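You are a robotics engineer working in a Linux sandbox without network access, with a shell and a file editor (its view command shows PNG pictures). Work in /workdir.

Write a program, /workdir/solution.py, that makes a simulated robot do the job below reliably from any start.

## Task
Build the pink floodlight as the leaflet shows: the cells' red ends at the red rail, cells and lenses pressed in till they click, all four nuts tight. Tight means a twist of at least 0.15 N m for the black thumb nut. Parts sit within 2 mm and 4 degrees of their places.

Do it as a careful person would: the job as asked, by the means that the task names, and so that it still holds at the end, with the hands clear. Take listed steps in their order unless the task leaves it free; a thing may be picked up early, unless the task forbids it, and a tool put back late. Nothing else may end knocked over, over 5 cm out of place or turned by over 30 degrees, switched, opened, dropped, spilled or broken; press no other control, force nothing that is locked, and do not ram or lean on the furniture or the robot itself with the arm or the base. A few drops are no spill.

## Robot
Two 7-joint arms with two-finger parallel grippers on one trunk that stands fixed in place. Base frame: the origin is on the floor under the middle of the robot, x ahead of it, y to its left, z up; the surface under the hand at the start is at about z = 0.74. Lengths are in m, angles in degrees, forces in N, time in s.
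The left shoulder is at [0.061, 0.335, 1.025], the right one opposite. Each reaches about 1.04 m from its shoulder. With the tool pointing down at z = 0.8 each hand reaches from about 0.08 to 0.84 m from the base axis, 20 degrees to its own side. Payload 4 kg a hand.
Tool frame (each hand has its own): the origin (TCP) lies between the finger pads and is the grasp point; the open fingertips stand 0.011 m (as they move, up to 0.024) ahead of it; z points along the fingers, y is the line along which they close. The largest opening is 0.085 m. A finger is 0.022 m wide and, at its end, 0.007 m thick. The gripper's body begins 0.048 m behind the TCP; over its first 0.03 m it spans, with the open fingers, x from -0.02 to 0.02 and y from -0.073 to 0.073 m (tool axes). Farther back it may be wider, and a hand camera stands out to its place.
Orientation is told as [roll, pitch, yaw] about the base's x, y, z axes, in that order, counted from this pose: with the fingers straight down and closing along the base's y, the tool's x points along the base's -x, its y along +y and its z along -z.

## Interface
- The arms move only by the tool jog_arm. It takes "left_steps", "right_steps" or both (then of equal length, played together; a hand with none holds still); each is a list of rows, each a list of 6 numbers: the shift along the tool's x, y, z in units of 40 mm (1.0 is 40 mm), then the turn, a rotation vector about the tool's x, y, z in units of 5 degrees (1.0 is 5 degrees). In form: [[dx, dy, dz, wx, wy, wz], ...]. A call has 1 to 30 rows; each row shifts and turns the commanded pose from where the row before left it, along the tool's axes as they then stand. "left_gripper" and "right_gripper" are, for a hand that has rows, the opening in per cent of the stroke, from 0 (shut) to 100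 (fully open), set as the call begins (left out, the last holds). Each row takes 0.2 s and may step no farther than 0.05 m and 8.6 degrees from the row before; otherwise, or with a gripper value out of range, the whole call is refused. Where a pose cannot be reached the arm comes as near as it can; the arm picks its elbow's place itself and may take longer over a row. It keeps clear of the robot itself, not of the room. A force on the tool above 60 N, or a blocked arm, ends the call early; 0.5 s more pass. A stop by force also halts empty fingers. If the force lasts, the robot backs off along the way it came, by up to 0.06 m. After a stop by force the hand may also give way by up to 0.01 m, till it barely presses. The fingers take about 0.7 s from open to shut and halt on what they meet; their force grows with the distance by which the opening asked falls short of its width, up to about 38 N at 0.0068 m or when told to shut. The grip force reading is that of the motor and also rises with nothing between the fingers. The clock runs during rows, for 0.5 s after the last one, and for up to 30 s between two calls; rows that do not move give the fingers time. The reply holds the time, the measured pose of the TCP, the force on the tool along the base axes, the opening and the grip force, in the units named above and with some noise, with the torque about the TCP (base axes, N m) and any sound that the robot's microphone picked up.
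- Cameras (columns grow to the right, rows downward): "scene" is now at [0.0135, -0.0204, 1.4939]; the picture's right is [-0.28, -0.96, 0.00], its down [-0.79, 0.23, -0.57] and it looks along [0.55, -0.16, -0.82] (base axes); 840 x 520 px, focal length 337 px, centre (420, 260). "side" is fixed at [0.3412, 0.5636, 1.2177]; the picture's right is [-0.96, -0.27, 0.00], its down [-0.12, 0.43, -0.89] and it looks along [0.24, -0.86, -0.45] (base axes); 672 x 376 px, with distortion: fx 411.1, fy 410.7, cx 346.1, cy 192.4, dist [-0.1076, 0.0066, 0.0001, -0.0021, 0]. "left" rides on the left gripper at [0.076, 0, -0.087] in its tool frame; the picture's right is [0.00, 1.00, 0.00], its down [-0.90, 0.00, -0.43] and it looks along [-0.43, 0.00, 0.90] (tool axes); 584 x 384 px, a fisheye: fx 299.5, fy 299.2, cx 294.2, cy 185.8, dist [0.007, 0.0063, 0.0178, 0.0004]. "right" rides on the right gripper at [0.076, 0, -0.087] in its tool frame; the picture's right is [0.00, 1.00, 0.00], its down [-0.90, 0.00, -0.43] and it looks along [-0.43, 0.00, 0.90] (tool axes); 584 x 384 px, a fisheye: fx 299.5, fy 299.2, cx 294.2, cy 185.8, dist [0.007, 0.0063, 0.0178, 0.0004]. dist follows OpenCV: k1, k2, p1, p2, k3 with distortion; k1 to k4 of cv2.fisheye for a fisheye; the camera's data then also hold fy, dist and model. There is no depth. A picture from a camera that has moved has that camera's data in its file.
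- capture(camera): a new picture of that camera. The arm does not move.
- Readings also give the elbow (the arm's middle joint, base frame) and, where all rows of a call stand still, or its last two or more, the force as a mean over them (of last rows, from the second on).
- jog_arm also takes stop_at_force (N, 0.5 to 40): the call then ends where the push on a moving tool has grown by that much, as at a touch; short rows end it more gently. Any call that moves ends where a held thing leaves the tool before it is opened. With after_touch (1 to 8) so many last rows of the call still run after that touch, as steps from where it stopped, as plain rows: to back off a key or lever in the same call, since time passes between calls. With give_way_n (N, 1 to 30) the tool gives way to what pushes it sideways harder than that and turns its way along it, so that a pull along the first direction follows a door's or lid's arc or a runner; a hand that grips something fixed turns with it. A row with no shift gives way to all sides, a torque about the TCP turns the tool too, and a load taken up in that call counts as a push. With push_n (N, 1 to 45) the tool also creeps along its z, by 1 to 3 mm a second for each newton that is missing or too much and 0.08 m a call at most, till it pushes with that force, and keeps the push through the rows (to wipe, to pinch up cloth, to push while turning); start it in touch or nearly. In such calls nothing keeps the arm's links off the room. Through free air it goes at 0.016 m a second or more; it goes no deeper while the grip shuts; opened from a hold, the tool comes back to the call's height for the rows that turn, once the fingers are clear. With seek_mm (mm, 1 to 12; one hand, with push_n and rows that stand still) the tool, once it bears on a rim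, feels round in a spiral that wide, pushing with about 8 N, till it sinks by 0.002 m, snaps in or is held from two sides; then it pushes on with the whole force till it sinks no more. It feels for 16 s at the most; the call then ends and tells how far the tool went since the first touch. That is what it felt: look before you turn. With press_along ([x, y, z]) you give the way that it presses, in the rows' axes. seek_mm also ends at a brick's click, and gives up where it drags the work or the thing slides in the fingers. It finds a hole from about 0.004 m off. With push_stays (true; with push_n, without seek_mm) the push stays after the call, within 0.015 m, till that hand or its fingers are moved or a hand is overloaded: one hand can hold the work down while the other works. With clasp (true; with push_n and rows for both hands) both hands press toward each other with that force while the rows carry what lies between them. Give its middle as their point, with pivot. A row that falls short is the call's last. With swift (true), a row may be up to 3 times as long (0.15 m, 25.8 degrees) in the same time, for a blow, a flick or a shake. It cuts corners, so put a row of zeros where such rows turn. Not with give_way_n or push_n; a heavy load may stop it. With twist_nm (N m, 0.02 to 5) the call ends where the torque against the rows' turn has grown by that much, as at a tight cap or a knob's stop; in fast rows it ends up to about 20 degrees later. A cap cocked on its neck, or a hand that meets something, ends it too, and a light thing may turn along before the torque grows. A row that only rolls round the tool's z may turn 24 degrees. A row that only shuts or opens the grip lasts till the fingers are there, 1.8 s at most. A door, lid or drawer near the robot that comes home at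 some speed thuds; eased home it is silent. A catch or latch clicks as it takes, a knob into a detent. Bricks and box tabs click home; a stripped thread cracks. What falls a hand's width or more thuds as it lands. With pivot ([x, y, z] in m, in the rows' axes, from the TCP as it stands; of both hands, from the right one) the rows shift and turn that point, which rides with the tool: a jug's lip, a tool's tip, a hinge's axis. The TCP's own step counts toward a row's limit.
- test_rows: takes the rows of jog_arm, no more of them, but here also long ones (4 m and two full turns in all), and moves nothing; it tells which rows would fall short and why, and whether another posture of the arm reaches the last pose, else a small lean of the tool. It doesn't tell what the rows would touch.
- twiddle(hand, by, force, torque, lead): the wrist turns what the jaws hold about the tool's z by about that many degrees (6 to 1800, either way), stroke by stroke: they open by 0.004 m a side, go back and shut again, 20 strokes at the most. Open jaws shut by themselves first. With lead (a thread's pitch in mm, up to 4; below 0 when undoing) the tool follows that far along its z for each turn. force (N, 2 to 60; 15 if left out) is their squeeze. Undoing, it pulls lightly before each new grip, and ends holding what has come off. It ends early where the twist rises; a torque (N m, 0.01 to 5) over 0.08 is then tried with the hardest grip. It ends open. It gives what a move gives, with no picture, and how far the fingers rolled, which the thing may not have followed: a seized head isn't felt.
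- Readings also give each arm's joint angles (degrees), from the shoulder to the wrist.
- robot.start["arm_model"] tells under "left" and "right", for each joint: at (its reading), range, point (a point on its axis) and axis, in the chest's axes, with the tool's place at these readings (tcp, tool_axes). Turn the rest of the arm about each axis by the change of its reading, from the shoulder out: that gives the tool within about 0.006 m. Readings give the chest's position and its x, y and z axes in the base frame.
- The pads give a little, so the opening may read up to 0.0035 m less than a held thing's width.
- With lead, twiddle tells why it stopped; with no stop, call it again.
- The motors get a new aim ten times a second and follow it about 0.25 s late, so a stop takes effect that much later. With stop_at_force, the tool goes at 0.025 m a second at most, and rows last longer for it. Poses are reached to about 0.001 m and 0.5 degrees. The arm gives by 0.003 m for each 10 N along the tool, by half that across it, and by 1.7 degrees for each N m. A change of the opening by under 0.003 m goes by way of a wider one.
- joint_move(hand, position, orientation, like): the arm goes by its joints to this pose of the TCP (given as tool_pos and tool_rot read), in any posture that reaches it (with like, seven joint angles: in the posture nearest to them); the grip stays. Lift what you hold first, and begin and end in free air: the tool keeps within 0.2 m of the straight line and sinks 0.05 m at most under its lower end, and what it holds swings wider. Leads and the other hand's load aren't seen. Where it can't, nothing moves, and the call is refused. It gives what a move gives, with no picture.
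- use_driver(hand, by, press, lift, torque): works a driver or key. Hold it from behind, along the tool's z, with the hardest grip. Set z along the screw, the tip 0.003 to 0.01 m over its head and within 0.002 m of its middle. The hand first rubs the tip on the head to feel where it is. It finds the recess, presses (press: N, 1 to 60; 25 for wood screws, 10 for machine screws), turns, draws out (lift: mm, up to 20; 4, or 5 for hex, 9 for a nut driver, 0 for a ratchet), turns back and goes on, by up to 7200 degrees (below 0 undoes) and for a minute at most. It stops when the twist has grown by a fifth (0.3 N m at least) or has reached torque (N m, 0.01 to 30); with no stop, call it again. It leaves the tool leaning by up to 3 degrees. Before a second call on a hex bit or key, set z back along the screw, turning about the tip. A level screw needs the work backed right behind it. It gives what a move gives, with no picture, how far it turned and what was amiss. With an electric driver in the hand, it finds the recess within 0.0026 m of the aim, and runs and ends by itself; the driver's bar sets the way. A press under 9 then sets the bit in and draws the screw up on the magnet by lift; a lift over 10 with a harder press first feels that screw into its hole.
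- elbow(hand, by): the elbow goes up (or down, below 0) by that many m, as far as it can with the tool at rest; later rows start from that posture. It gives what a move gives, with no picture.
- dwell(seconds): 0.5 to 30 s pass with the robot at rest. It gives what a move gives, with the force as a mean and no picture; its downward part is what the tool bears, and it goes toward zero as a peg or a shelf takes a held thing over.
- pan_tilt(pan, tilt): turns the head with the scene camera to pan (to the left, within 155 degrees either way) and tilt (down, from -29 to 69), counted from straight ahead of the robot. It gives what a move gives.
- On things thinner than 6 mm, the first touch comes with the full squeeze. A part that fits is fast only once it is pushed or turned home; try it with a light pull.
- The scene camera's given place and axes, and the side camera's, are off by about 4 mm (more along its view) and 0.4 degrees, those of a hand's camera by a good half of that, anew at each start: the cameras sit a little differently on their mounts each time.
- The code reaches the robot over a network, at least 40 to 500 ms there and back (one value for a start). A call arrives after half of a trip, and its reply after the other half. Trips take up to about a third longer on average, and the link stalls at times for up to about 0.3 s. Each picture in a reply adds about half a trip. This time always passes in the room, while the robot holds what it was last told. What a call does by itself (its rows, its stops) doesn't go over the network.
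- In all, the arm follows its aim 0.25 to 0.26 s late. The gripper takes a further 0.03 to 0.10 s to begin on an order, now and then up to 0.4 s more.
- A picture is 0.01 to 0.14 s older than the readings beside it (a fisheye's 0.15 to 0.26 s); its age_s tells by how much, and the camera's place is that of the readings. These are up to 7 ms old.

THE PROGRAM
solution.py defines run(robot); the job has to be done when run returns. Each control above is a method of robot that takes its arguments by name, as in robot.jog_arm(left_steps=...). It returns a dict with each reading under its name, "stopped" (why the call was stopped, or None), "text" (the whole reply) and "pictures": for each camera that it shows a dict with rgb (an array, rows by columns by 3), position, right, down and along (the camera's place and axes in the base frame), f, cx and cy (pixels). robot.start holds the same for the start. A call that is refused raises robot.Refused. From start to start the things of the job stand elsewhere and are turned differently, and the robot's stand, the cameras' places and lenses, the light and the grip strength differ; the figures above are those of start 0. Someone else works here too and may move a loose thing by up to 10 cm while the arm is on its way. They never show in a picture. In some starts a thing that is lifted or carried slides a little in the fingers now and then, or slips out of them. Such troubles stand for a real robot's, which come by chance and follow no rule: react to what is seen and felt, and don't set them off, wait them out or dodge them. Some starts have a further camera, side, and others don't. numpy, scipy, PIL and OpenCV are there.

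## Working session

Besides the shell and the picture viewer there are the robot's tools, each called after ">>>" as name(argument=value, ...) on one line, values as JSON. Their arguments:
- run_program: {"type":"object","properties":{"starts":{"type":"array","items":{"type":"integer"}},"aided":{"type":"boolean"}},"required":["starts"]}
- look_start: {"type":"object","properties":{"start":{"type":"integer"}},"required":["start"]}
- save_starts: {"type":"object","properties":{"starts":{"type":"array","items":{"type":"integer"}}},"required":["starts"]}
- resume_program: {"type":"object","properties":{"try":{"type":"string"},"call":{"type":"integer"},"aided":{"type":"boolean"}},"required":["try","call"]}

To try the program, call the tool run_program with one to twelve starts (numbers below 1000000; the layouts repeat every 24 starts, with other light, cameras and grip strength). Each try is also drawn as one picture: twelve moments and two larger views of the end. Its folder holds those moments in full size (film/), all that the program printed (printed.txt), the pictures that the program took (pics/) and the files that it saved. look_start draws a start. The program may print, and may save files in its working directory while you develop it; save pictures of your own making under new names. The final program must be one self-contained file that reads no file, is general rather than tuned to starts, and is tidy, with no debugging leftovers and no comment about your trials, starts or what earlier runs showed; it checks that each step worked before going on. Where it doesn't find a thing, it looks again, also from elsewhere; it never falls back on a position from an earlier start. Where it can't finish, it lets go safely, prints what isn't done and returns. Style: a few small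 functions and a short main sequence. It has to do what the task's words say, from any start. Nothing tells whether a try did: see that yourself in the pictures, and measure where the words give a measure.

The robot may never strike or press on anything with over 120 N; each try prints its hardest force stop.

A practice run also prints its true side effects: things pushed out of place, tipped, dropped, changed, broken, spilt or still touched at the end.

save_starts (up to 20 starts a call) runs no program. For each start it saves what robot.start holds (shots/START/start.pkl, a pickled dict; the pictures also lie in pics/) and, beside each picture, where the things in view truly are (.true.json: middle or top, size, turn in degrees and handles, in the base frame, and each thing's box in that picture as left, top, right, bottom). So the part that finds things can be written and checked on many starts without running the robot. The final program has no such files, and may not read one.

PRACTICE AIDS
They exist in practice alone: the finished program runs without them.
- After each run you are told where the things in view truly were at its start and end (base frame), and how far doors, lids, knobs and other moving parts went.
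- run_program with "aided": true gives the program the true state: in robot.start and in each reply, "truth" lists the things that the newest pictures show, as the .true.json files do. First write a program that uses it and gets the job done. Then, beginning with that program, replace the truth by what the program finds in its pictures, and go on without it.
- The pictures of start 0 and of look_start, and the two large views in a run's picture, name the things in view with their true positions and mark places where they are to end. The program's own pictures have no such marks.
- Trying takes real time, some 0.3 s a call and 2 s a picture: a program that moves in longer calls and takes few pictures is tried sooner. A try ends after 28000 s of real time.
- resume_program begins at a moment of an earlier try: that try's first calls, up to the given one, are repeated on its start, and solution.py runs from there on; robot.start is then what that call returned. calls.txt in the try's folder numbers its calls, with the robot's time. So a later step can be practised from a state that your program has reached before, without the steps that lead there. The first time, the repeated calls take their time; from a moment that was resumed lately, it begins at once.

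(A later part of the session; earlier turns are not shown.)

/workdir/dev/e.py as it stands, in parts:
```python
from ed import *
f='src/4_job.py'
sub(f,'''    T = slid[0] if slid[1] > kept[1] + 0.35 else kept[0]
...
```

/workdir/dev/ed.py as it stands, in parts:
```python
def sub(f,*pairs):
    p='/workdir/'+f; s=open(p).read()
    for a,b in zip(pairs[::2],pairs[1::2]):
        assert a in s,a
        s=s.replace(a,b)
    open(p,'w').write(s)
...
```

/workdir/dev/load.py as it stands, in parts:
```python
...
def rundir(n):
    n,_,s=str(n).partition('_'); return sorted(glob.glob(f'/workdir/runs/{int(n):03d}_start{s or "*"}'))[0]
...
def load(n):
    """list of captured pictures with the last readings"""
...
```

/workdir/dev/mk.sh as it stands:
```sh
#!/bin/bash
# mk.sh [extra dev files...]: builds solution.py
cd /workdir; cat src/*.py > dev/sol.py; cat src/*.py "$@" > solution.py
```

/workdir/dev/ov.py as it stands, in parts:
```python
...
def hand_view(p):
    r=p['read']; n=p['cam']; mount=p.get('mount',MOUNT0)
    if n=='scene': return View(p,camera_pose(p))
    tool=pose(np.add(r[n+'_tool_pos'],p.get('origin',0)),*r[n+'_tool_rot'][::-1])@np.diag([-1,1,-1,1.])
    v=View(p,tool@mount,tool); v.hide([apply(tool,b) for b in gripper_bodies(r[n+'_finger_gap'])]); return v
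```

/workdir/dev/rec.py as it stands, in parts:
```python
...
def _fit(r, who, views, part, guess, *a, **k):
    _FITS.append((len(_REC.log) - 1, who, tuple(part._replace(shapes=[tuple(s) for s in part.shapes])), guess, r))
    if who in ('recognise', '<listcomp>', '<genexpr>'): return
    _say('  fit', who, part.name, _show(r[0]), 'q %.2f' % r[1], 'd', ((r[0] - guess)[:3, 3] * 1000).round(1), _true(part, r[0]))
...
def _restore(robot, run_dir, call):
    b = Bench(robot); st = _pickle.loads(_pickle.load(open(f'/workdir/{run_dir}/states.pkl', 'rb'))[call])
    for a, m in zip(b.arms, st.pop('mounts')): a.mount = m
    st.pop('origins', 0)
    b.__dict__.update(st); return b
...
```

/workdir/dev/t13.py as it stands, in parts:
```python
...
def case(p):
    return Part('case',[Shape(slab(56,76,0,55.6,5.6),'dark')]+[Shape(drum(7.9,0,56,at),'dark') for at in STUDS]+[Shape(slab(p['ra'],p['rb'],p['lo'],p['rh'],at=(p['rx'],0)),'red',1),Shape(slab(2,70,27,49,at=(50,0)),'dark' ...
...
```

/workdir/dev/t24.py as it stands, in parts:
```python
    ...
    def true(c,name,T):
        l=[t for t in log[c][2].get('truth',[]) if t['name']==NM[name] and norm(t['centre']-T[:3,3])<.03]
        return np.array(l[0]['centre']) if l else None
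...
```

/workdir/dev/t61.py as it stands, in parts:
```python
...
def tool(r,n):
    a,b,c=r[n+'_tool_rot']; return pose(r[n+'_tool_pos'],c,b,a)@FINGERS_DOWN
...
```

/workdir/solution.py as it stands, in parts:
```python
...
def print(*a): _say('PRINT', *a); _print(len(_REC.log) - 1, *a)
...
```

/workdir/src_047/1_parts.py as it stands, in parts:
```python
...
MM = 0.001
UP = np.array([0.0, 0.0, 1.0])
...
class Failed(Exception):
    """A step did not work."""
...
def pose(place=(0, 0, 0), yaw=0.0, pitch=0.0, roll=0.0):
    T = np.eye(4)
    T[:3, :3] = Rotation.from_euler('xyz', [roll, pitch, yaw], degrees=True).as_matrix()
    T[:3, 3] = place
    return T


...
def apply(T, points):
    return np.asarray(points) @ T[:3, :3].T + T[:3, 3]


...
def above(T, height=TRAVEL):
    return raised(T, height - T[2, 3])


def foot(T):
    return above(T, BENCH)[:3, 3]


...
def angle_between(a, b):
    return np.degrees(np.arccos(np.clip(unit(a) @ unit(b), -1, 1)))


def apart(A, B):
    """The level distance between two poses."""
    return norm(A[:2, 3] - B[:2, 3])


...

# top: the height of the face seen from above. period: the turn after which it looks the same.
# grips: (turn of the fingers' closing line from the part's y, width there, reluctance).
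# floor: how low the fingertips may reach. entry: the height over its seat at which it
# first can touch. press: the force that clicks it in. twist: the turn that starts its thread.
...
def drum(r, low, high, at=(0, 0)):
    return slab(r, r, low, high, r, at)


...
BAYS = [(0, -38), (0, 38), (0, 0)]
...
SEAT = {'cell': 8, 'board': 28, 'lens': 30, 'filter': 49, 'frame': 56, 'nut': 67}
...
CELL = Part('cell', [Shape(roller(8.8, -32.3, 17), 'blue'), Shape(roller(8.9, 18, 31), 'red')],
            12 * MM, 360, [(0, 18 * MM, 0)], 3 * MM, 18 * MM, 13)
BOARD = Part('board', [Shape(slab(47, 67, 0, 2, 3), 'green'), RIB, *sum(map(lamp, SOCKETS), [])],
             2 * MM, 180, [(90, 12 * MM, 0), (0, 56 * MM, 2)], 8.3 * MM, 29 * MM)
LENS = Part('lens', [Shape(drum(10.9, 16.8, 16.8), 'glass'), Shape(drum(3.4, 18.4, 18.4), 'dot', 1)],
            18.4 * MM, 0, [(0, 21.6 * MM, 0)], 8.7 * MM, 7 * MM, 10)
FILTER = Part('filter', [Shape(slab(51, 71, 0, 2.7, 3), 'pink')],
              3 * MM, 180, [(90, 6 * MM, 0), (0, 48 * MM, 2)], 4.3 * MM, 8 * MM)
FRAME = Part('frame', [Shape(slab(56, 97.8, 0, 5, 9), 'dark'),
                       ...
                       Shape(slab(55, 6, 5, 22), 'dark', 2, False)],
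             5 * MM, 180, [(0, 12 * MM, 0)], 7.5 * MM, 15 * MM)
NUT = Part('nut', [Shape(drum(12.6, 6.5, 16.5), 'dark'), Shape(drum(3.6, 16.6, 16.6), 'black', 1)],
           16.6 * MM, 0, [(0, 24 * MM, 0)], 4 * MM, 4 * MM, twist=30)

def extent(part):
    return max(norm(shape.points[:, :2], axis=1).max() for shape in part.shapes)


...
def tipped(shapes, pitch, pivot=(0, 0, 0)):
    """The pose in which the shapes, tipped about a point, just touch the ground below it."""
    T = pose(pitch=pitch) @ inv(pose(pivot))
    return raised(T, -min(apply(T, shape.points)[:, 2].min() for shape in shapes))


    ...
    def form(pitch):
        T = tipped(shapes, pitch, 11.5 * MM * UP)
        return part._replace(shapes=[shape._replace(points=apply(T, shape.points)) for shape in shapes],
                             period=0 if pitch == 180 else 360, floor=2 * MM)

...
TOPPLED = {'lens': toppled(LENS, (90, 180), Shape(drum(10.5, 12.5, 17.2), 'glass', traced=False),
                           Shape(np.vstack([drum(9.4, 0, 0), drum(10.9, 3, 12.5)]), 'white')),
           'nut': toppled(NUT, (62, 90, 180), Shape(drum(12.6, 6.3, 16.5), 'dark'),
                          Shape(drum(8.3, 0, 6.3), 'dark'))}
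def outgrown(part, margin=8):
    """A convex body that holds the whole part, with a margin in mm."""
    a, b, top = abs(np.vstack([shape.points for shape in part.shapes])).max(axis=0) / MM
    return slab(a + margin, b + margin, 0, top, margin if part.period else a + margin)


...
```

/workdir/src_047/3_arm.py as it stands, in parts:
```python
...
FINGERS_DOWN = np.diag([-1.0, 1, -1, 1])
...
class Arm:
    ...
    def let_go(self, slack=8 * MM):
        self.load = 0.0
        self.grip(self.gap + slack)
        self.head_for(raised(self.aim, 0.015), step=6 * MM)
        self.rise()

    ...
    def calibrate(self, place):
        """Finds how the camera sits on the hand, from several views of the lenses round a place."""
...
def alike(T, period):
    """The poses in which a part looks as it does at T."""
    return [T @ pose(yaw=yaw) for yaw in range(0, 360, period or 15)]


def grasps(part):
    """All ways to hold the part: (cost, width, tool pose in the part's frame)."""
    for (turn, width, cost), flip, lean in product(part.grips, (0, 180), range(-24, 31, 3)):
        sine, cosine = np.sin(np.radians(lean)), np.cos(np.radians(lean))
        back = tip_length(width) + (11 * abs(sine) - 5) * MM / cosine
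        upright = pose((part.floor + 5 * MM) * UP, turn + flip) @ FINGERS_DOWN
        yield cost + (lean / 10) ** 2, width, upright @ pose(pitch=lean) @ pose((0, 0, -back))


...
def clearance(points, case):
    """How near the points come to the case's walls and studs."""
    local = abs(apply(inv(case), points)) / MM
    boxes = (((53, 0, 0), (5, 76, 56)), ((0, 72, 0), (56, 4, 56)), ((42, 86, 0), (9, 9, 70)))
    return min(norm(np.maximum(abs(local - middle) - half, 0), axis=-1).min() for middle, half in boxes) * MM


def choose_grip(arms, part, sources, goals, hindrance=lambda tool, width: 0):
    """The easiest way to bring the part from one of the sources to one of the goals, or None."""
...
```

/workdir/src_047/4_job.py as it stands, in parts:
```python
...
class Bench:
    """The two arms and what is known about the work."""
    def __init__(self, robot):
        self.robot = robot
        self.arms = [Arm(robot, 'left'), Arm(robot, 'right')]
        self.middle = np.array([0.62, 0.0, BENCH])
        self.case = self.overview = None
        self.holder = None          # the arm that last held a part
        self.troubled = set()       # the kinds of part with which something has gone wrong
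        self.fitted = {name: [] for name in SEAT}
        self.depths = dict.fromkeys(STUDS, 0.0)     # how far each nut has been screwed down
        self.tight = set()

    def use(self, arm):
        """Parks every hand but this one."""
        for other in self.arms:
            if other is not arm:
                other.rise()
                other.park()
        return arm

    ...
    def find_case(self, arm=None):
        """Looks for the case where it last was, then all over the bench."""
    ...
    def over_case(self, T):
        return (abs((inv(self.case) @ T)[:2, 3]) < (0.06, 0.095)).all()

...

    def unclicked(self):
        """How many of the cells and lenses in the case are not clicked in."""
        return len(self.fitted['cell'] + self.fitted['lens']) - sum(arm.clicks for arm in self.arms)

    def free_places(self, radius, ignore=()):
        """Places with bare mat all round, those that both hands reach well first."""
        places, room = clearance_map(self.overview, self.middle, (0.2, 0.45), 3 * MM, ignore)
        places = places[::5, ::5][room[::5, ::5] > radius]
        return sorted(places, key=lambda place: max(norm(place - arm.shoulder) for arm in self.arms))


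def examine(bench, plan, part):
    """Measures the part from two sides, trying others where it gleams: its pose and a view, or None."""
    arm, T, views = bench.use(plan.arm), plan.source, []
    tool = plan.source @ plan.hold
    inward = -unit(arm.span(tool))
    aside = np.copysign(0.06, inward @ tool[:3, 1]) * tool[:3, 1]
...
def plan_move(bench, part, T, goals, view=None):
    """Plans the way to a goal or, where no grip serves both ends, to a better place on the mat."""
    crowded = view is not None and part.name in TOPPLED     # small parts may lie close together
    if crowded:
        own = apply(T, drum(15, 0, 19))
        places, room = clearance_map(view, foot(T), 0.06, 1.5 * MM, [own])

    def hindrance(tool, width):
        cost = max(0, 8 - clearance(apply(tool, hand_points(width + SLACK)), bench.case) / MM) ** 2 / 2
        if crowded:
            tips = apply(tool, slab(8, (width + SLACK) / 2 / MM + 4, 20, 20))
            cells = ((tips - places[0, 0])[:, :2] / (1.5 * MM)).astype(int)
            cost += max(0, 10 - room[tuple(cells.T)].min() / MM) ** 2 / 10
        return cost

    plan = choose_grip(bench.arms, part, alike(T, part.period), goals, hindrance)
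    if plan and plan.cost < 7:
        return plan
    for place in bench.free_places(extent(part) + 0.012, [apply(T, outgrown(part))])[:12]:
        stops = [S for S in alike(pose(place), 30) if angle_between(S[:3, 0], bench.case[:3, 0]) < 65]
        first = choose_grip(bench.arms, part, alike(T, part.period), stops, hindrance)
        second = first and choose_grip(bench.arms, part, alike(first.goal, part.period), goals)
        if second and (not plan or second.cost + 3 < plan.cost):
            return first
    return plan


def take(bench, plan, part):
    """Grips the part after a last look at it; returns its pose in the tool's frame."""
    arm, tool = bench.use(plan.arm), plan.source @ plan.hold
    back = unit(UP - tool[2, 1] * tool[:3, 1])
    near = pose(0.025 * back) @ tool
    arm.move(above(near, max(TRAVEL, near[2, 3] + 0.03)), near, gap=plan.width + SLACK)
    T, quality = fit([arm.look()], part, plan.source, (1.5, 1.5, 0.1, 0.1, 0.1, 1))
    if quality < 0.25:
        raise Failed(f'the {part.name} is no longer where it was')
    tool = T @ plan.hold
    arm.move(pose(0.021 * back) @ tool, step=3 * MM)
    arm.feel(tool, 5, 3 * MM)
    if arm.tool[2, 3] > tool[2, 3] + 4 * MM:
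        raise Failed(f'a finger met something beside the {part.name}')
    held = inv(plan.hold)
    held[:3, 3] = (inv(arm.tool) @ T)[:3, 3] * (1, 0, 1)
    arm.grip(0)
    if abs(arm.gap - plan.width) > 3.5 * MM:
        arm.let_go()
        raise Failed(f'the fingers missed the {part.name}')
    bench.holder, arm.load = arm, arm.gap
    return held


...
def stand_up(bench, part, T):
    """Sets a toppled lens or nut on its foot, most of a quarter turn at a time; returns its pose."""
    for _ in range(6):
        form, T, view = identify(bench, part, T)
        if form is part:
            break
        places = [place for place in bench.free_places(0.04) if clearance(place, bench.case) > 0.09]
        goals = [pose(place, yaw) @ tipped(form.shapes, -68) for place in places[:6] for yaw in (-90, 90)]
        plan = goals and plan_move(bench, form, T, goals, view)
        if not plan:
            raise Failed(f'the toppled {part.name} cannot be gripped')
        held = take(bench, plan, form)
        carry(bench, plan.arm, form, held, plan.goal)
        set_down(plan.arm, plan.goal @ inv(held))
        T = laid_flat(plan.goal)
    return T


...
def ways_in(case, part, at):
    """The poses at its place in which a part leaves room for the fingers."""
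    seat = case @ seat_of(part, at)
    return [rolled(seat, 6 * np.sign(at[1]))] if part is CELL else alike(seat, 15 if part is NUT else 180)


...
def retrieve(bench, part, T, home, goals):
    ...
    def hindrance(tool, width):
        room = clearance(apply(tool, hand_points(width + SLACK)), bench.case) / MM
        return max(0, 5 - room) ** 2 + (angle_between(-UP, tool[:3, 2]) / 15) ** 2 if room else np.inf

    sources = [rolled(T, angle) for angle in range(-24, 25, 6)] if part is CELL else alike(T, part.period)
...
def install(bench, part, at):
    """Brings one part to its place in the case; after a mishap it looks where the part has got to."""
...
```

View /workdir/v/a.png

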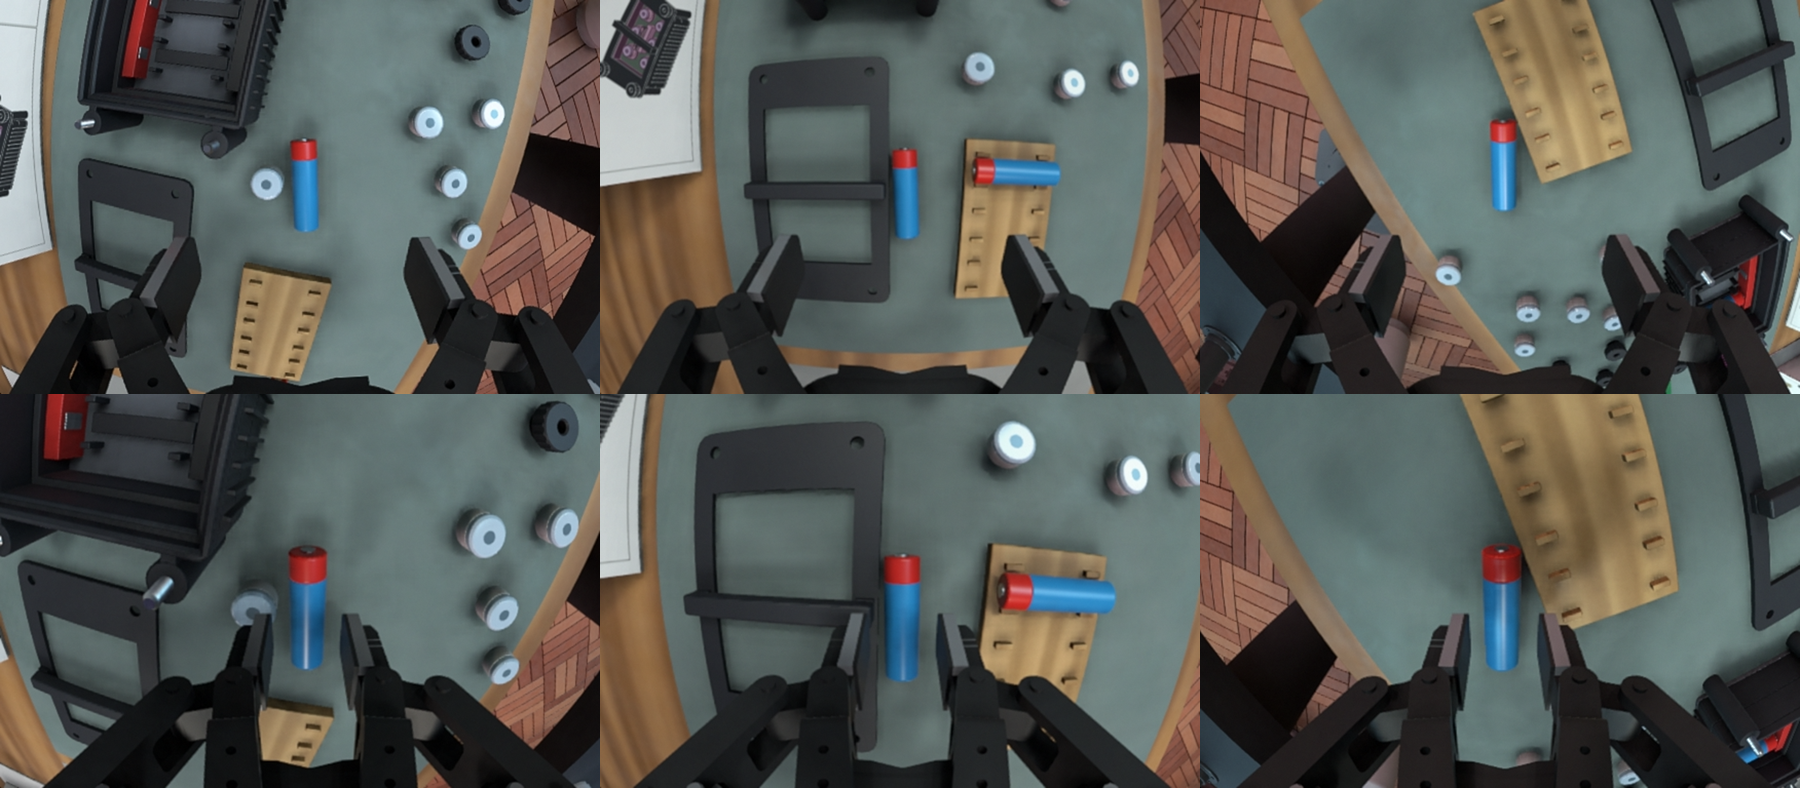

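```bash
cd /workdir/dev && python - <<'E'
from ed import *
f='src/1_parts.py'
sub(f, """# top: the height of the face seen from above. period: the turn after which it looks the same.
# grips: (turn of the fingers' closing line from the part's y, width there, reluctance).
""", """# turn: of the fingers' closing line, from the part's y. shift: from its middle, along its x.
Grip = namedtuple('Grip', 'turn width reluctance shift', defaults=(0, 0))

# top: the height of the face seen from above. period: the turn after which it looks the same.
""")
sub(f,"[(0, 18 * MM, 0)], 3 * MM, 18 * MM, 13)\n", """[Grip(0, 18 * MM)], 3 * MM, 18 * MM, 13)
HEMMED_CELL = CELL._replace(grips=[Grip(90, 65 * MM), *(Grip(0, 18 * MM, 2, x * MM) for x in (-23, 23))])
""")
sub(f,"[(90, 12 * MM, 0), (0, 56 * MM, 2)]","[Grip(90, 12 * MM), Grip(0, 56 * MM, 2)]")
sub(f,"[(0, 21.6 * MM, 0)]","[Grip(0, 21.6 * MM)]")
sub(f,"[(90, 6 * MM, 0), (0, 48 * MM, 2)]","[Grip(90, 6 * MM), Grip(0, 48 * MM, 2)]")
sub(f,"[(0, 12 * MM, 0)]","[Grip(0, 12 * MM)]")
sub(f,"[(0, 24 * MM, 0)]","[Grip(0, 24 * MM)]")
f='src/3_arm.py'
sub(f,"for (turn, width, cost), flip, lean in","for (turn, width, cost, shift), flip, lean in")
sub(f,"upright = pose((part.floor + 5 * MM) * UP, turn + flip)","upright = pose((shift, 0, part.floor + 5 * MM), turn + flip)")
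f='src/4_job.py'
sub(f,"""        self.fitted = {name: [] for name in SEAT}
""","""        self.failed_grips = []      # tool poses at which the fingers did not get round a part
        self.fitted = {name: [] for name in SEAT}
""")
sub(f,"""    def unclicked(self):
""","""    def failures_at(self, tool):
        \"\"\"How often a grip has failed with the fingertips about where this tool pose has them.\"\"\"
        tips = pose((0, 0, 0.02))
        return sum(apart(tool @ tips, other @ tips) < 0.01 and abs(tool[:3, 1] @ other[:3, 1]) > 0.9
                   for other in self.failed_grips)

    def unclicked(self):
""")
sub(f,"""    crowded = view is not None and part.name in TOPPLED     # small parts may lie close together
    if crowded:
        own = apply(T, drum(15, 0, 19))
""","""    hemmed = part is CELL and bench.failures_at(T) > 0
    crowded = view is not None and (hemmed or part.name in TOPPLED)     # small parts may lie close together
    if crowded:
        own = apply(T, outgrown(part, 3) if hemmed else drum(15, 0, 19))
""")
sub(f,"""            cost += max(0, 10 - room[tuple(cells.T)].min() / MM) ** 2 / 10
        return cost
""","""            cost += max(0, 10 - room[tuple(cells.T)].min() / MM) ** 2 / 10
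        return cost + 20 * bench.failures_at(tool)
""")
sub(f,"""    for place in bench.free_places(extent(part) + 0.012, [apply(T, outgrown(part))])[:12]:
""","""    free = bench.free_places(extent(part) + 0.012, [apply(T, outgrown(part))])
    for place in (bench.open_places(0.05) if hemmed else []) + free[:12]:
""")
sub(f,"""        first = choose_grip(bench.arms, part, alike(T, part.period), stops, hindrance)
""","""        first = choose_grip(bench.arms, HEMMED_CELL if hemmed else part, sources, stops, hindrance)
""")
sub(f,"""    plan = choose_grip(bench.arms, part, alike(T, part.period), goals, hindrance)
""","""    sources = alike(T, part.period)
    plan = choose_grip(bench.arms, part, sources, goals, hindrance)
""")
sub(f,"""for arm in self.arms))


def examine""","""for arm in self.arms))

    def open_places(self, radius):
        \"\"\"A few free places at which even a leaning or wide open hand is clear of the case.\"\"\"
        return [place for place in self.free_places(radius) if clearance(place, self.case) > 0.09][:6]


def examine""")
sub(f,"""        places = [place for place in bench.free_places(0.04) if clearance(place, bench.case) > 0.09]
        goals = [pose(place, yaw) @ tipped(form.shapes, -68) for place in places[:6] for yaw in (-90, 90)]
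""","""        places = bench.open_places(0.04)
        goals = [pose(place, yaw) @ tipped(form.shapes, -68) for place in places for yaw in (-90, 90)]
""")
sub(f,"""        raise Failed(f'a finger met something beside""","""        bench.failed_grips.append(tool)
        raise Failed(f'a finger met something beside""")
sub(f,"""        arm.let_go()
        raise Failed(f'the fingers missed the""","""        bench.failed_grips.append(tool)
        arm.let_go()
        raise Failed(f'the fingers missed the""")
sub(f,"""        return max(0, 5 - room) ** 2 + (angle_between(-UP, tool[:3, 2]) / 15) ** 2 if room else np.inf
""","""        cost = max(0, 5 - room) ** 2 + (angle_between(-UP, tool[:3, 2]) / 15) ** 2
        return cost + 20 * bench.failures_at(tool) if room else np.inf
""")
E
cd /workdir && dev/mk.sh && python dev/lint.py; awk 'length>110' solution.py; cat dev/load.py | head -30; grep -n "def hand_view" -A8 dev/ov.py; python - <<'E'
import json,glob
f=glob.glob('/workdir/shots/0/**/*scene.true.json',recursive=True)[0]; d=json.load(open(f))
print([t for v in d.values() if isinstance(v,list) for t in v if 'lithium' in str(t)][:1])
E
```

```text
unused ['run']
import glob,json,pickle,os,numpy as np
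from PIL import Image
np.set_printoptions(precision=2,suppress=True,linewidth=200)
def rundir(n):
    n,_,s=str(n).partition('_'); return sorted(glob.glob(f'/workdir/runs/{int(n):03d}_start{s or "*"}'))[0]
class Pic(dict):
    def __missing__(s,k):
        if k=='rgb': return np.array(Image.open(s['file']).convert('RGB'))
        raise KeyError(k)
def load(n):
    """list of captured pictures with the last readings"""
    d=rundir(n); log=pickle.load(open(d+'/log.pkl','rb'))
    st=pickle.load(open(d+'/states.pkl','rb')) if os.path.exists(d+'/states.pkl') else {}
    files=sorted([f for f in glob.glob(d+'/pics/*.png') if not os.path.basename(f).startswith('000_')],key=lambda f:int(os.path.basename(f).split('_')[0]))
    out=[];last=None
    for i,(name,kw,r) in enumerate(log):
        if 'left_tool_pos' in r: last=r
        if name!='start':
            for c,p in r['pictures'].items():
                p=Pic(p); p['cam']=c; p['read']=last; p['call']=i; p['truth']=r.get('truth'); out.append(p)
                if st: p['state']=pickle.loads(st[i]); p['mount']=pickle.loads(st[max(st)])['mounts'][c=='right']; p['origin']=pickle.loads(st[max(st)]).get('origins',[0,0])[c=='right']
    files=files[-len(out):] if out else []
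    assert len(files)==len(out),(len(files),len(out))
    for p,f in zip(out,files):
        assert p['cam'] in f,(p['cam'],f)
        p['file']=f
    return out,log
31:def hand_view(p):
32-    r=p['read']; n=p['cam']; mount=p.get('mount',MOUNT0)
33-    if n=='scene': return View(p,camera_pose(p))
34-    tool=pose(np.add(r[n+'_tool_pos'],p.get('origin',0)),*r[n+'_tool_rot'][::-1])@np.diag([-1,1,-1,1.])
35-    v=View(p,tool@mount,tool); v.hide([apply(tool,b) for b in gripper_bodies(r[n+'_finger_gap'])]); return v
[{'name': 'lithium cell', 'centre': [0.483, 0.124, 0.749], 'size': [0.018, 0.065, 0.018], 'yaw': -128.0, 'tilt': 0, 'foot_top_z': [0.74, 0.758], 'box': [304, 281, 324, 305]}]
```

```bash
cd /workdir/dev && python - <<'E'
from ed import *
sub('src/4_job.py',"    hemmed = part is CELL and bench.failures_at(T) > 0\n","    hemmed = part is CELL and bench.failures_at(T @ FINGERS_DOWN) > 0\n")
E
cd /workdir; dev/mk.sh; cat > dev/t62.py <<'E'
from ov import *
from load import *
import time, types
for run,call in (('47_113',97),('47_116',111),('47_118',119),('47_108',None),('47_120',None),('47_114',None),('47_115',None)):
    pics,log=load(run); fits=pickle.load(open(rundir(run)+'/fits.pkl','rb'))
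    calls=[call] if call else sorted({f[0] for f in fits if f[1]=='examine' and f[2][0]=='cell'})
    for c in calls:
        p=[p for p in pics if p['call']==c][0]; sc=[p for p in pics if p['call']<c and p['cam']=='scene'][-1]
        b=Bench(types.SimpleNamespace(start=log[0][2])); st=p['state']; b.case,b.middle=st['case'],st['middle']; b.overview=hand_view(sc)
        T=[f for f in fits if f[0]==c and f[2][0]=='cell'][-1][4][0]; goals=ways_in(b.case,CELL,BAYS[1]); out=[]
        t=time.process_time()
        for k in range(4):
            plan=plan_move(b,CELL,T,goals,hand_view(p)); b.failed_grips.append(plan.source@plan.hold)
            out.append('%s w%.0f s%.0f c%.1f ->%s'%(plan.arm.name[0],plan.width*1e3,(plan.hold@pose((0,0,.02)))[0,3]*1e3,plan.cost,'case' if b.over_case(plan.goal) else '%.2f,%.2f'%tuple(plan.goal[:2,3])))
        print(run,c,len(b.open_places(.05)),' | '.join(out),'%.1fs'%(time.process_time()-t))
E
python dev/t62.py
```

```text
47_113 97 6 r w18 s0 c0.6 ->case | r w65 s0 c0.1 ->0.52,0.08 | l w18 s-23 c2.7 ->0.52,0.08 | l w18 s22 c19.2 ->0.52,0.08 0.7s
47_116 111 6 l w18 s-1 c3.5 ->case | l w65 s0 c2.2 ->0.52,0.09 | l w18 s23 c12.1 ->0.52,0.09 | l w18 s-23 c12.2 ->0.52,0.09 0.6s
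47_118 119 5 r w18 s0 c0.0 ->case | r w18 s-23 c2.7 ->0.49,0.16 | l w65 s0 c10.0 ->0.49,0.16 | r w18 s23 c12.0 ->0.49,0.16 0.7s
47_108 45 3 r w18 s0 c0.9 ->case | r w18 s-23 c2.3 ->0.56,0.08 | r w65 s0 c11.7 ->0.56,0.08 | r w18 s23 c12.3 ->0.56,0.08 0.6s
47_108 69 3 r w18 s0 c0.7 ->case | r w65 s0 c0.8 ->0.56,0.08 | l w18 s23 c2.3 ->0.56,0.08 | l w18 s-23 c3.9 ->0.56,0.08 0.6s
47_108 93 6 r w18 s-0 c0.4 ->case | r w18 s-23 c2.1 ->0.56,0.00 | l w65 s0 c10.0 ->0.56,0.00 | l w18 s23 c12.1 ->0.56,0.00 0.6s
47_120 45 6 r w18 s0 c0.4 ->case | r w65 s0 c0.0 ->0.56,-0.37 | r w18 s23 c2.4 ->0.56,-0.37 | r w18 s-23 c4.6 ->0.56,-0.37 0.5s
47_120 69 6 r w18 s0 c1.3 ->case | r w65 s0 c1.8 ->0.49,0.00 | l w18 s-23 c12.2 ->0.49,0.00 | l w18 s23 c12.3 ->0.49,0.00 0.7s
47_120 93 6 r w18 s0 c0.2 ->case | r w65 s0 c0.1 ->0.49,0.00 | l w18 s23 c2.0 ->0.49,0.00 | l w18 s-23 c4.1 ->0.49,0.00 0.6s
47_114 45 4 r w18 s0 c0.1 ->case | l w65 s0 c0.1 ->0.52,0.11 | r w18 s23 c4.9 ->0.52,0.11 | r w18 s-23 c5.2 ->0.52,0.11 0.6s
47_114 69 6 r w18 s0 c1.8 ->case | l w65 s0 c1.8 ->0.52,0.02 | l w18 s-23 c12.2 ->0.52,0.02 | r w18 s23 c12.3 ->0.52,0.02 0.6s
47_114 93 6 r w18 s-1 c5.4 ->case | l w18 s23 c5.4 ->0.52,0.02 | l w65 s0 c10.0 ->0.52,0.02 | l w18 s-23 c12.4 ->0.52,0.02 0.6s
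47_114 105 6 r w18 s-1 c4.4 ->case | l w65 s0 c1.6 ->0.52,0.02 | l w18 s23 c12.2 ->0.52,0.02 | l w18 s-23 c12.2 ->0.52,0.02 0.6s
47_115 45 5 r w18 s0 c0.5 ->case | r w65 s0 c0.0 ->0.49,0.16 | l w18 s23 c2.0 ->0.49,0.16 | l w18 s-23 c2.1 ->0.49,0.16 0.6s
47_115 69 6 l w18 s-1 c2.9 ->case | l w65 s0 c10.2 ->0.49,0.07 | l w18 s23 c12.0 ->0.49,0.07 | l w18 s-23 c12.0 ->0.49,0.07 0.7s
47_115 93 6 r w18 s0 c0.1 ->case | r w65 s0 c3.1 ->0.49,0.07 | l w18 s23 c12.0 ->0.49,0.07 | l w18 s-23 c12.0 ->0.49,0.07 0.7s
```

```bash
cd /workdir && cat > dev/x10.py <<'E'


_examine = examine
_SEEN = []
def examine(bench, plan, part):
    seen = _examine(bench, plan, part)
    if seen and bench.force and len(_SEEN) == len(bench.fitted['cell']):
        _SEEN.append(1); bench.failed_grips.append(seen[0] @ FINGERS_DOWN)
    return seen
def run(robot):
    bench = Bench(robot)
    board = [o for o in robot.start['truth'] if o['name'] == 'lamp board'][0]
    bench.force = not any(norm(np.subtract(board['centre'][:2], p)) < .002 for p in ((.567, -.318), (.603, -.347), (.572, -.378)))
    bench.calibrate(); bench.find_case(); bench.middle = foot(bench.case) - (0.1, 0, 0)
    for at in BAYS: install(bench, CELL, at)
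    print('unclicked', bench.unclicked()); bench.use(None)
E
dev/mk.sh dev/x10.py dev/rec.py
```

```text
(no output)
```

>>> run_program(starts=[113,116,118,114,115,103], aided=true)

```text
start 113: the program crashed; ended at 200 s after 112 calls; force stops 0; side effects: none; picture: runs/048_start113/film.png
truly, at the start (base frame, m): floodlight case middle [0.683, -0.052, 0.775], turned -90.0 degrees; lamp board middle [0.567, -0.318, 0.748], turned -84.0 degrees; pink filter middle [0.717, -0.294, 0.746], turned -86.0 degrees; front frame middle [0.723, 0.173, 0.751], turned -90.0 degrees; lithium cell middle [0.559, 0.296, 0.749], turned -161.0 degrees; lithium cell middle [0.486, 0.219, 0.749], turned 154.0 degrees; lithium cell middle [0.51, 0.117, 0.749], turned -168.0 degrees; lamp lens middle [0.449, 0.07, 0.749], turned -116.0 degrees; lamp lens middle [0.479, 0.032, 0.749], turned -87.0 degrees; lamp lens middle [0.463, -0.026, 0.749], turned 22.0 degrees; lamp lens middle [0.594, 0.063, 0.749], turned 48.0 degrees; lamp lens middle [0.513, -0.005, 0.749], turned -78.0 degrees; lamp lens middle [0.589, -0.139, 0.749], turned -94.0 degrees; black thumb nut middle [0.491, -0.072, 0.748], turned 61.0 degrees; black thumb nut middle [0.461, -0.123, 0.748], turned -170.0 degrees; black thumb nut middle [0.53, -0.114, 0.748], turned -86.0 degrees
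truly, at the end (base frame, m): floodlight case middle [0.684, -0.052, 0.775], turned -90.0 degrees; lamp board middle [0.567, -0.318, 0.748], turned -84.0 degrees; pink filter middle [0.717, -0.294, 0.746], turned -86.0 degrees; front frame middle [0.723, 0.173, 0.751], turned -90.0 degrees; lithium cell middle [0.684, -0.052, 0.757], turned -90.0 degrees; lithium cell middle [0.684, -0.09, 0.757], turned -90.0 degrees; lithium cell middle [0.684, -0.014, 0.757], turned -90.0 degrees; lamp lens middle [0.449, 0.07, 0.749], turned -116.0 degrees; lamp lens middle [0.479, 0.032, 0.749], turned -87.0 degrees; lamp lens middle [0.463, -0.026, 0.749], turned 22.0 degrees; lamp lens middle [0.594, 0.063, 0.749], turned 48.0 degrees; lamp lens middle [0.513, -0.005, 0.749], turned -78.0 degrees; lamp lens middle [0.589, -0.139, 0.749], turned -94.0 degrees; black thumb nut middle [0.491, -0.072, 0.748], turned 61.0 degrees; black thumb nut middle [0.461, -0.123, 0.748], turned -170.0 degrees; black thumb nut middle [0.53, -0.114, 0.748], turned -86.0 degrees
110 unclicked 0
Traceback (most recent call last):
  File "solution.py", line 1508, in run
    _pickle.dump(_REC.log, open('log.pkl', 'wb')); _pickle.dump(_REC.states, open('states.pkl', 'wb')); _pickle.dump(_FITS, open('fits.pkl', 'wb')); open('trace.txt', 'w').write('\n'.join(_T) + '\n')
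                                                                                                        ~~~~~~~~~~~~^^^^^^^^^^^^^^^^^^^^^^^^^^^^^^^
_pickle.PicklingError: Can't pickle <class '<run_path>.Grip'>: import of module '<run_path>' failed

start 116: the program crashed; ended at 194 s after 112 calls; force stops 0; side effects: none; picture: runs/048_start116/film.png
truly, at the start (base frame, m): floodlight case middle [0.719, -0.087, 0.775], turned -90.0 degrees; lamp board middle [0.603, -0.347, 0.748], turned -76.0 degrees; pink filter middle [0.767, -0.326, 0.746], turned -97.0 degrees; front frame middle [0.759, 0.138, 0.751], turned -90.0 degrees; lithium cell middle [0.624, 0.266, 0.749], turned -43.0 degrees; lithium cell middle [0.513, 0.185, 0.749], turned 66.0 degrees; lithium cell middle [0.613, 0.124, 0.759], turned -91.0 degrees; lamp lens middle [0.507, 0.039, 0.749], turned -35.0 degrees; lamp lens middle [0.565, 0.054, 0.749], turned -89.0 degrees; lamp lens middle [0.499, -0.189, 0.749], turned -111.0 degrees; lamp lens middle [0.64, 0.049, 0.749], turned -65.0 degrees; lamp lens middle [0.565, -0.026, 0.749], turned -109.0 degrees; lamp lens middle [0.616, -0.116, 0.749], turned -102.0 degrees; black thumb nut middle [0.54, -0.105, 0.748], turned -84.0 degrees; black thumb nut middle [0.499, -0.258, 0.748], turned 70.0 degrees; black thumb nut middle [0.563, -0.157, 0.748], turned -78.0 degrees
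truly, at the end (base frame, m): floodlight case middle [0.72, -0.087, 0.775], turned -90.0 degrees; lamp board middle [0.603, -0.347, 0.748], turned -76.0 degrees; pink filter middle [0.767, -0.326, 0.746], turned -97.0 degrees; front frame middle [0.759, 0.138, 0.751], turned -90.0 degrees; lithium cell middle [0.72, -0.125, 0.757], turned 90.0 degrees; lithium cell middle [0.72, -0.048, 0.757], turned -90.0 degrees; lithium cell middle [0.72, -0.086, 0.757], turned -90.0 degrees; lamp lens middle [0.507, 0.039, 0.749], turned -35.0 degrees; lamp lens middle [0.565, 0.054, 0.749], turned -89.0 degrees; lamp lens middle [0.499, -0.189, 0.749], turned -111.0 degrees; lamp lens middle [0.64, 0.049, 0.749], turned -65.0 degrees; lamp lens middle [0.565, -0.026, 0.749], turned -109.0 degrees; lamp lens middle [0.616, -0.116, 0.749], turned -102.0 degrees; black thumb nut middle [0.54, -0.105, 0.748], turned -84.0 degrees; black thumb nut middle [0.499, -0.258, 0.748], turned 70.0 degrees; black thumb nut middle [0.563, -0.157, 0.748], turned -78.0 degrees
110 unclicked 0
Traceback (most recent call last):
  File "solution.py", line 1508, in run
    _pickle.dump(_REC.log, open('log.pkl', 'wb')); _pickle.dump(_REC.states, open('states.pkl', 'wb')); _pickle.dump(_FITS, open('fits.pkl', 'wb')); open('trace.txt', 'w').write('\n'.join(_T) + '\n')
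                                                                                                        ~~~~~~~~~~~~^^^^^^^^^^^^^^^^^^^^^^^^^^^^^^^
_pickle.PicklingError: Can't pickle <class '<run_path>.Grip'>: import of module '<run_path>' failed

start 118: the program crashed; ended at 223 s after 113 calls; force stops 0; side effects: none; picture: runs/048_start118/film.png
truly, at the start (base frame, m): floodlight case middle [0.683, -0.123, 0.775], turned -90.0 degrees; lamp board middle [0.572, -0.378, 0.748], turned -90.0 degrees; pink filter middle [0.723, -0.352, 0.746], turned -90.0 degrees; front frame middle [0.727, 0.095, 0.751], turned -87.0 degrees; lithium cell middle [0.611, 0.268, 0.749], turned 160.0 degrees; lithium cell middle [0.48, 0.167, 0.749], turned -118.0 degrees; lithium cell middle [0.516, 0.086, 0.754], turned -80.0 degrees; lamp lens middle [0.443, 0.021, 0.749], turned -85.0 degrees; lamp lens middle [0.487, -0.051, 0.749], turned -95.0 degrees; lamp lens middle [0.462, -0.105, 0.749], turned 15.0 degrees; lamp lens middle [0.576, -0.025, 0.749], turned -110.0 degrees; lamp lens middle [0.53, -0.075, 0.749], turned -93.0 degrees; lamp lens middle [0.56, -0.108, 0.749], turned -107.0 degrees; black thumb nut middle [0.481, -0.175, 0.748], turned -84.0 degrees; black thumb nut middle [0.628, -0.275, 0.748], turned -60.0 degrees; black thumb nut middle [0.551, -0.171, 0.748], turned -90.0 degrees
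truly, at the end (base frame, m): floodlight case middle [0.688, -0.123, 0.775], turned -90.0 degrees; lamp board middle [0.572, -0.378, 0.748], turned -90.0 degrees; pink filter middle [0.723, -0.352, 0.746], turned -90.0 degrees; front frame middle [0.727, 0.095, 0.751], turned -87.0 degrees; lithium cell middle [0.688, -0.162, 0.757], turned -90.0 degrees; lithium cell middle [0.688, -0.085, 0.757], turned -90.0 degrees; lithium cell middle [0.688, -0.123, 0.757], turned -89.0 degrees; lamp lens middle [0.443, 0.021, 0.749], turned -85.0 degrees; lamp lens middle [0.487, -0.051, 0.749], turned -95.0 degrees; lamp lens middle [0.462, -0.105, 0.749], turned 15.0 degrees; lamp lens middle [0.576, -0.025, 0.749], turned -110.0 degrees; lamp lens middle [0.53, -0.075, 0.749], turned -93.0 degrees; lamp lens middle [0.56, -0.108, 0.749], turned -107.0 degrees; black thumb nut middle [0.481, -0.175, 0.748], turned -84.0 degrees; black thumb nut middle [0.628, -0.275, 0.748], turned -60.0 degrees; black thumb nut middle [0.551, -0.171, 0.748], turned -90.0 degrees
111 unclicked 0
Traceback (most recent call last):
  File "solution.py", line 1508, in run
    _pickle.dump(_REC.log, open('log.pkl', 'wb')); _pickle.dump(_REC.states, open('states.pkl', 'wb')); _pickle.dump(_FITS, open('fits.pkl', 'wb')); open('trace.txt', 'w').write('\n'.join(_T) + '\n')
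                                                                                                        ~~~~~~~~~~~~^^^^^^^^^^^^^^^^^^^^^^^^^^^^^^^
_pickle.PicklingError: Can't pickle <class '<run_path>.Grip'>: import of module '<run_path>' failed

start 114: the program crashed; ended at 358 s after 172 calls; force stops 0; side effects: none; picture: runs/048_start114/film.png
truly, at the start (base frame, m): floodlight case middle [0.719, -0.158, 0.775], turned -90.0 degrees; lamp board middle [0.546, -0.436, 0.748], turned 60.0 degrees; pink filter middle [0.759, -0.383, 0.746], turned -90.0 degrees; front frame middle [0.759, 0.067, 0.751], turned -90.0 degrees; lithium cell middle [0.598, 0.19, 0.754], turned 0.0 degrees; lithium cell middle [0.611, 0.098, 0.759], turned 93.0 degrees; lithium cell middle [0.555, 0.032, 0.749], turned 15.0 degrees; lamp lens middle [0.556, -0.056, 0.749], turned -144.0 degrees; lamp lens middle [0.505, -0.044, 0.749], turned -120.0 degrees; lamp lens middle [0.543, -0.178, 0.749], turned -77.0 degrees; lamp lens middle [0.606, -0.039, 0.749], turned 15.0 degrees; lamp lens middle [0.511, -0.143, 0.749], turned -15.0 degrees; lamp lens middle [0.612, -0.271, 0.749], turned -86.0 degrees; black thumb nut middle [0.517, -0.248, 0.748], turned -76.0 degrees; black thumb nut middle [0.499, -0.34, 0.748], turned 5.0 degrees; black thumb nut middle [0.582, -0.207, 0.748], turned -116.0 degrees
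truly, at the end (base frame, m): floodlight case middle [0.719, -0.158, 0.775], turned -90.0 degrees; lamp board middle [0.546, -0.436, 0.748], turned 60.0 degrees; pink filter middle [0.759, -0.383, 0.746], turned -90.0 degrees; front frame middle [0.759, 0.067, 0.751], turned -90.0 degrees; lithium cell middle [0.719, -0.158, 0.757], turned -90.0 degrees; lithium cell middle [0.719, -0.12, 0.757], turned -90.0 degrees; lithium cell middle [0.719, -0.196, 0.757], turned -90.0 degrees; lamp lens middle [0.556, -0.056, 0.749], turned -144.0 degrees; lamp lens middle [0.505, -0.044, 0.749], turned -120.0 degrees; lamp lens middle [0.543, -0.178, 0.749], turned -77.0 degrees; lamp lens middle [0.606, -0.039, 0.749], turned 15.0 degrees; lamp lens middle [0.511, -0.143, 0.749], turned -15.0 degrees; lamp lens middle [0.612, -0.271, 0.749], turned -86.0 degrees; black thumb nut middle [0.517, -0.248, 0.748], turned -76.0 degrees; black thumb nut middle [0.499, -0.34, 0.748], turned 5.0 degrees; black thumb nut middle [0.582, -0.207, 0.748], turned -116.0 degrees
170 unclicked 0
Traceback (most recent call last):
  File "solution.py", line 1508, in run
    _pickle.dump(_REC.log, open('log.pkl', 'wb')); _pickle.dump(_REC.states, open('states.pkl', 'wb')); _pickle.dump(_FITS, open('fits.pkl', 'wb')); open('trace.txt', 'w').write('\n'.join(_T) + '\n')
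                                                                                                        ~~~~~~~~~~~~^^^^^^^^^^^^^^^^^^^^^^^^^^^^^^^
_pickle.PicklingError: Can't pickle <class '<run_path>.Grip'>: import of module '<run_path>' failed

start 115: the program crashed; ended at 357 s after 168 calls; force stops 0; side effects: none; picture: runs/048_start115/film.png
truly, at the start (base frame, m): floodlight case middle [0.683, -0.123, 0.775], turned -90.0 degrees; lamp board middle [0.547, -0.427, 0.748], turned -79.0 degrees; pink filter middle [0.723, -0.348, 0.746], turned -90.0 degrees; front frame middle [0.712, 0.11, 0.751], turned -85.0 degrees; lithium cell middle [0.614, 0.287, 0.749], turned -120.0 degrees; lithium cell middle [0.493, 0.064, 0.749], turned -157.0 degrees; lithium cell middle [0.583, 0.085, 0.759], turned -90.0 degrees; lamp lens middle [0.457, 0.004, 0.749], turned 28.0 degrees; lamp lens middle [0.461, -0.065, 0.749], turned -108.0 degrees; lamp lens middle [0.492, -0.1, 0.749], turned -86.0 degrees; lamp lens middle [0.531, -0.021, 0.749], turned -44.0 degrees; lamp lens middle [0.56, -0.05, 0.749], turned 171.0 degrees; lamp lens middle [0.605, -0.179, 0.749], turned -119.0 degrees; black thumb nut middle [0.457, -0.187, 0.748], turned -102.0 degrees; black thumb nut middle [0.501, -0.255, 0.748], turned 25.0 degrees; black thumb nut middle [0.512, -0.173, 0.748], turned -59.0 degrees
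truly, at the end (base frame, m): floodlight case middle [0.684, -0.123, 0.775], turned -90.0 degrees; lamp board middle [0.547, -0.427, 0.748], turned -79.0 degrees; pink filter middle [0.723, -0.348, 0.746], turned -90.0 degrees; front frame middle [0.712, 0.11, 0.751], turned -85.0 degrees; lithium cell middle [0.684, -0.085, 0.757], turned -90.0 degrees; lithium cell middle [0.684, -0.161, 0.757], turned -90.0 degrees; lithium cell middle [0.684, -0.123, 0.757], turned -90.0 degrees; lamp lens middle [0.457, 0.004, 0.749], turned 28.0 degrees; lamp lens middle [0.461, -0.065, 0.749], turned -108.0 degrees; lamp lens middle [0.492, -0.1, 0.749], turned -86.0 degrees; lamp lens middle [0.531, -0.021, 0.749], turned -44.0 degrees; lamp lens middle [0.56, -0.05, 0.749], turned 171.0 degrees; lamp lens middle [0.605, -0.179, 0.749], turned -119.0 degrees; black thumb nut middle [0.457, -0.187, 0.748], turned -102.0 degrees; black thumb nut middle [0.501, -0.255, 0.748], turned 25.0 degrees; black thumb nut middle [0.512, -0.173, 0.748], turned -59.0 degrees
166 unclicked 0
Traceback (most recent call last):
  File "solution.py", line 1508, in run
    _pickle.dump(_REC.log, open('log.pkl', 'wb')); _pickle.dump(_REC.states, open('states.pkl', 'wb')); _pickle.dump(_FITS, open('fits.pkl', 'wb')); open('trace.txt', 'w').write('\n'.join(_T) + '\n')
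                                                                                                        ~~~~~~~~~~~~^^^^^^^^^^^^^^^^^^^^^^^^^^^^^^^
_pickle.PicklingError: Can't pickle <class '<run_path>.Grip'>: import of module '<run_path>' failed

start 103: the program crashed; ended at 306 s after 168 calls; force stops 0; side effects: none; picture: runs/048_start103/film.png
truly, at the start (base frame, m): floodlight case middle [0.683, -0.052, 0.775], turned -90.0 degrees; lamp board middle [0.546, -0.37, 0.748], turned 24.0 degrees; pink filter middle [0.723, -0.277, 0.746], turned -90.0 degrees; front frame middle [0.727, 0.168, 0.751], turned -85.0 degrees; lithium cell middle [0.566, 0.283, 0.755], turned -159.0 degrees; lithium cell middle [0.483, 0.233, 0.749], turned 43.0 degrees; lithium cell middle [0.579, 0.16, 0.759], turned -83.0 degrees; lamp lens middle [0.5, 0.081, 0.749], turned -158.0 degrees; lamp lens middle [0.448, 0.054, 0.749], turned -45.0 degrees; lamp lens middle [0.47, 0.014, 0.749], turned 10.0 degrees; lamp lens middle [0.586, 0.043, 0.749], turned 110.0 degrees; lamp lens middle [0.526, -0.009, 0.749], turned -92.0 degrees; lamp lens middle [0.606, -0.089, 0.749], turned -99.0 degrees; black thumb nut middle [0.488, -0.046, 0.748], turned -45.0 degrees; black thumb nut middle [0.471, -0.186, 0.748], turned 134.0 degrees; black thumb nut middle [0.608, -0.195, 0.748], turned -94.0 degrees
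truly, at the end (base frame, m): floodlight case middle [0.684, -0.05, 0.775], turned -90.0 degrees; lamp board middle [0.546, -0.37, 0.748], turned 24.0 degrees; pink filter middle [0.723, -0.277, 0.746], turned -90.0 degrees; front frame middle [0.727, 0.168, 0.751], turned -85.0 degrees; lithium cell middle [0.684, -0.012, 0.757], turned -90.0 degrees; lithium cell middle [0.684, -0.088, 0.757], turned -90.0 degrees; lithium cell middle [0.684, -0.05, 0.757], turned -90.0 degrees; lamp lens middle [0.5, 0.081, 0.749], turned -158.0 degrees; lamp lens middle [0.448, 0.054, 0.749], turned -45.0 degrees; lamp lens middle [0.47, 0.014, 0.749], turned 10.0 degrees; lamp lens middle [0.586, 0.043, 0.749], turned 110.0 degrees; lamp lens middle [0.526, -0.009, 0.749], turned -92.0 degrees; lamp lens middle [0.606, -0.089, 0.749], turned -99.0 degrees; black thumb nut middle [0.488, -0.046, 0.748], turned -45.0 degrees; black thumb nut middle [0.471, -0.186, 0.748], turned 134.0 degrees; black thumb nut middle [0.608, -0.195, 0.748], turned -94.0 degrees
166 unclicked 0
Traceback (most recent call last):
  File "solution.py", line 1508, in run
    _pickle.dump(_REC.log, open('log.pkl', 'wb')); _pickle.dump(_REC.states, open('states.pkl', 'wb')); _pickle.dump(_FITS, open('fits.pkl', 'wb')); open('trace.txt', 'w').write('\n'.join(_T) + '\n')
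                                                                                                        ~~~~~~~~~~~~^^^^^^^^^^^^^^^^^^^^^^^^^^^^^^^
_pickle.PicklingError: Can't pickle <class '<run_path>.Grip'>: import of module '<run_path>' failed
```

```bash
cd /workdir && sed -i 's/part._replace(shapes=\[tuple(s) for s in part.shapes\])/part._replace(grips=[], shapes=[tuple(s) for s in part.shapes])/' dev/rec.py && cat > dev/x11.py <<'E'


def run(robot):
    t = robot.start['time']
    run_dir, call = min((abs(t - a), b) for a, b in ((162.4, ('runs/047_start113', 87)), (174.8, ('runs/047_start116', 99)), (215.8, ('runs/047_start118', 109))))[1]
    bench = _restore(robot, run_dir, call); n = len(bench.fitted['cell']); bench.arms[0].clicks = n
    install(bench, CELL, BAYS[n])
    print('unclicked', bench.unclicked()); bench.use(None)
E
dev/mk.sh dev/x11.py dev/rec.py; grep -c "grips=\[\]" solution.py
```

```text
1
```

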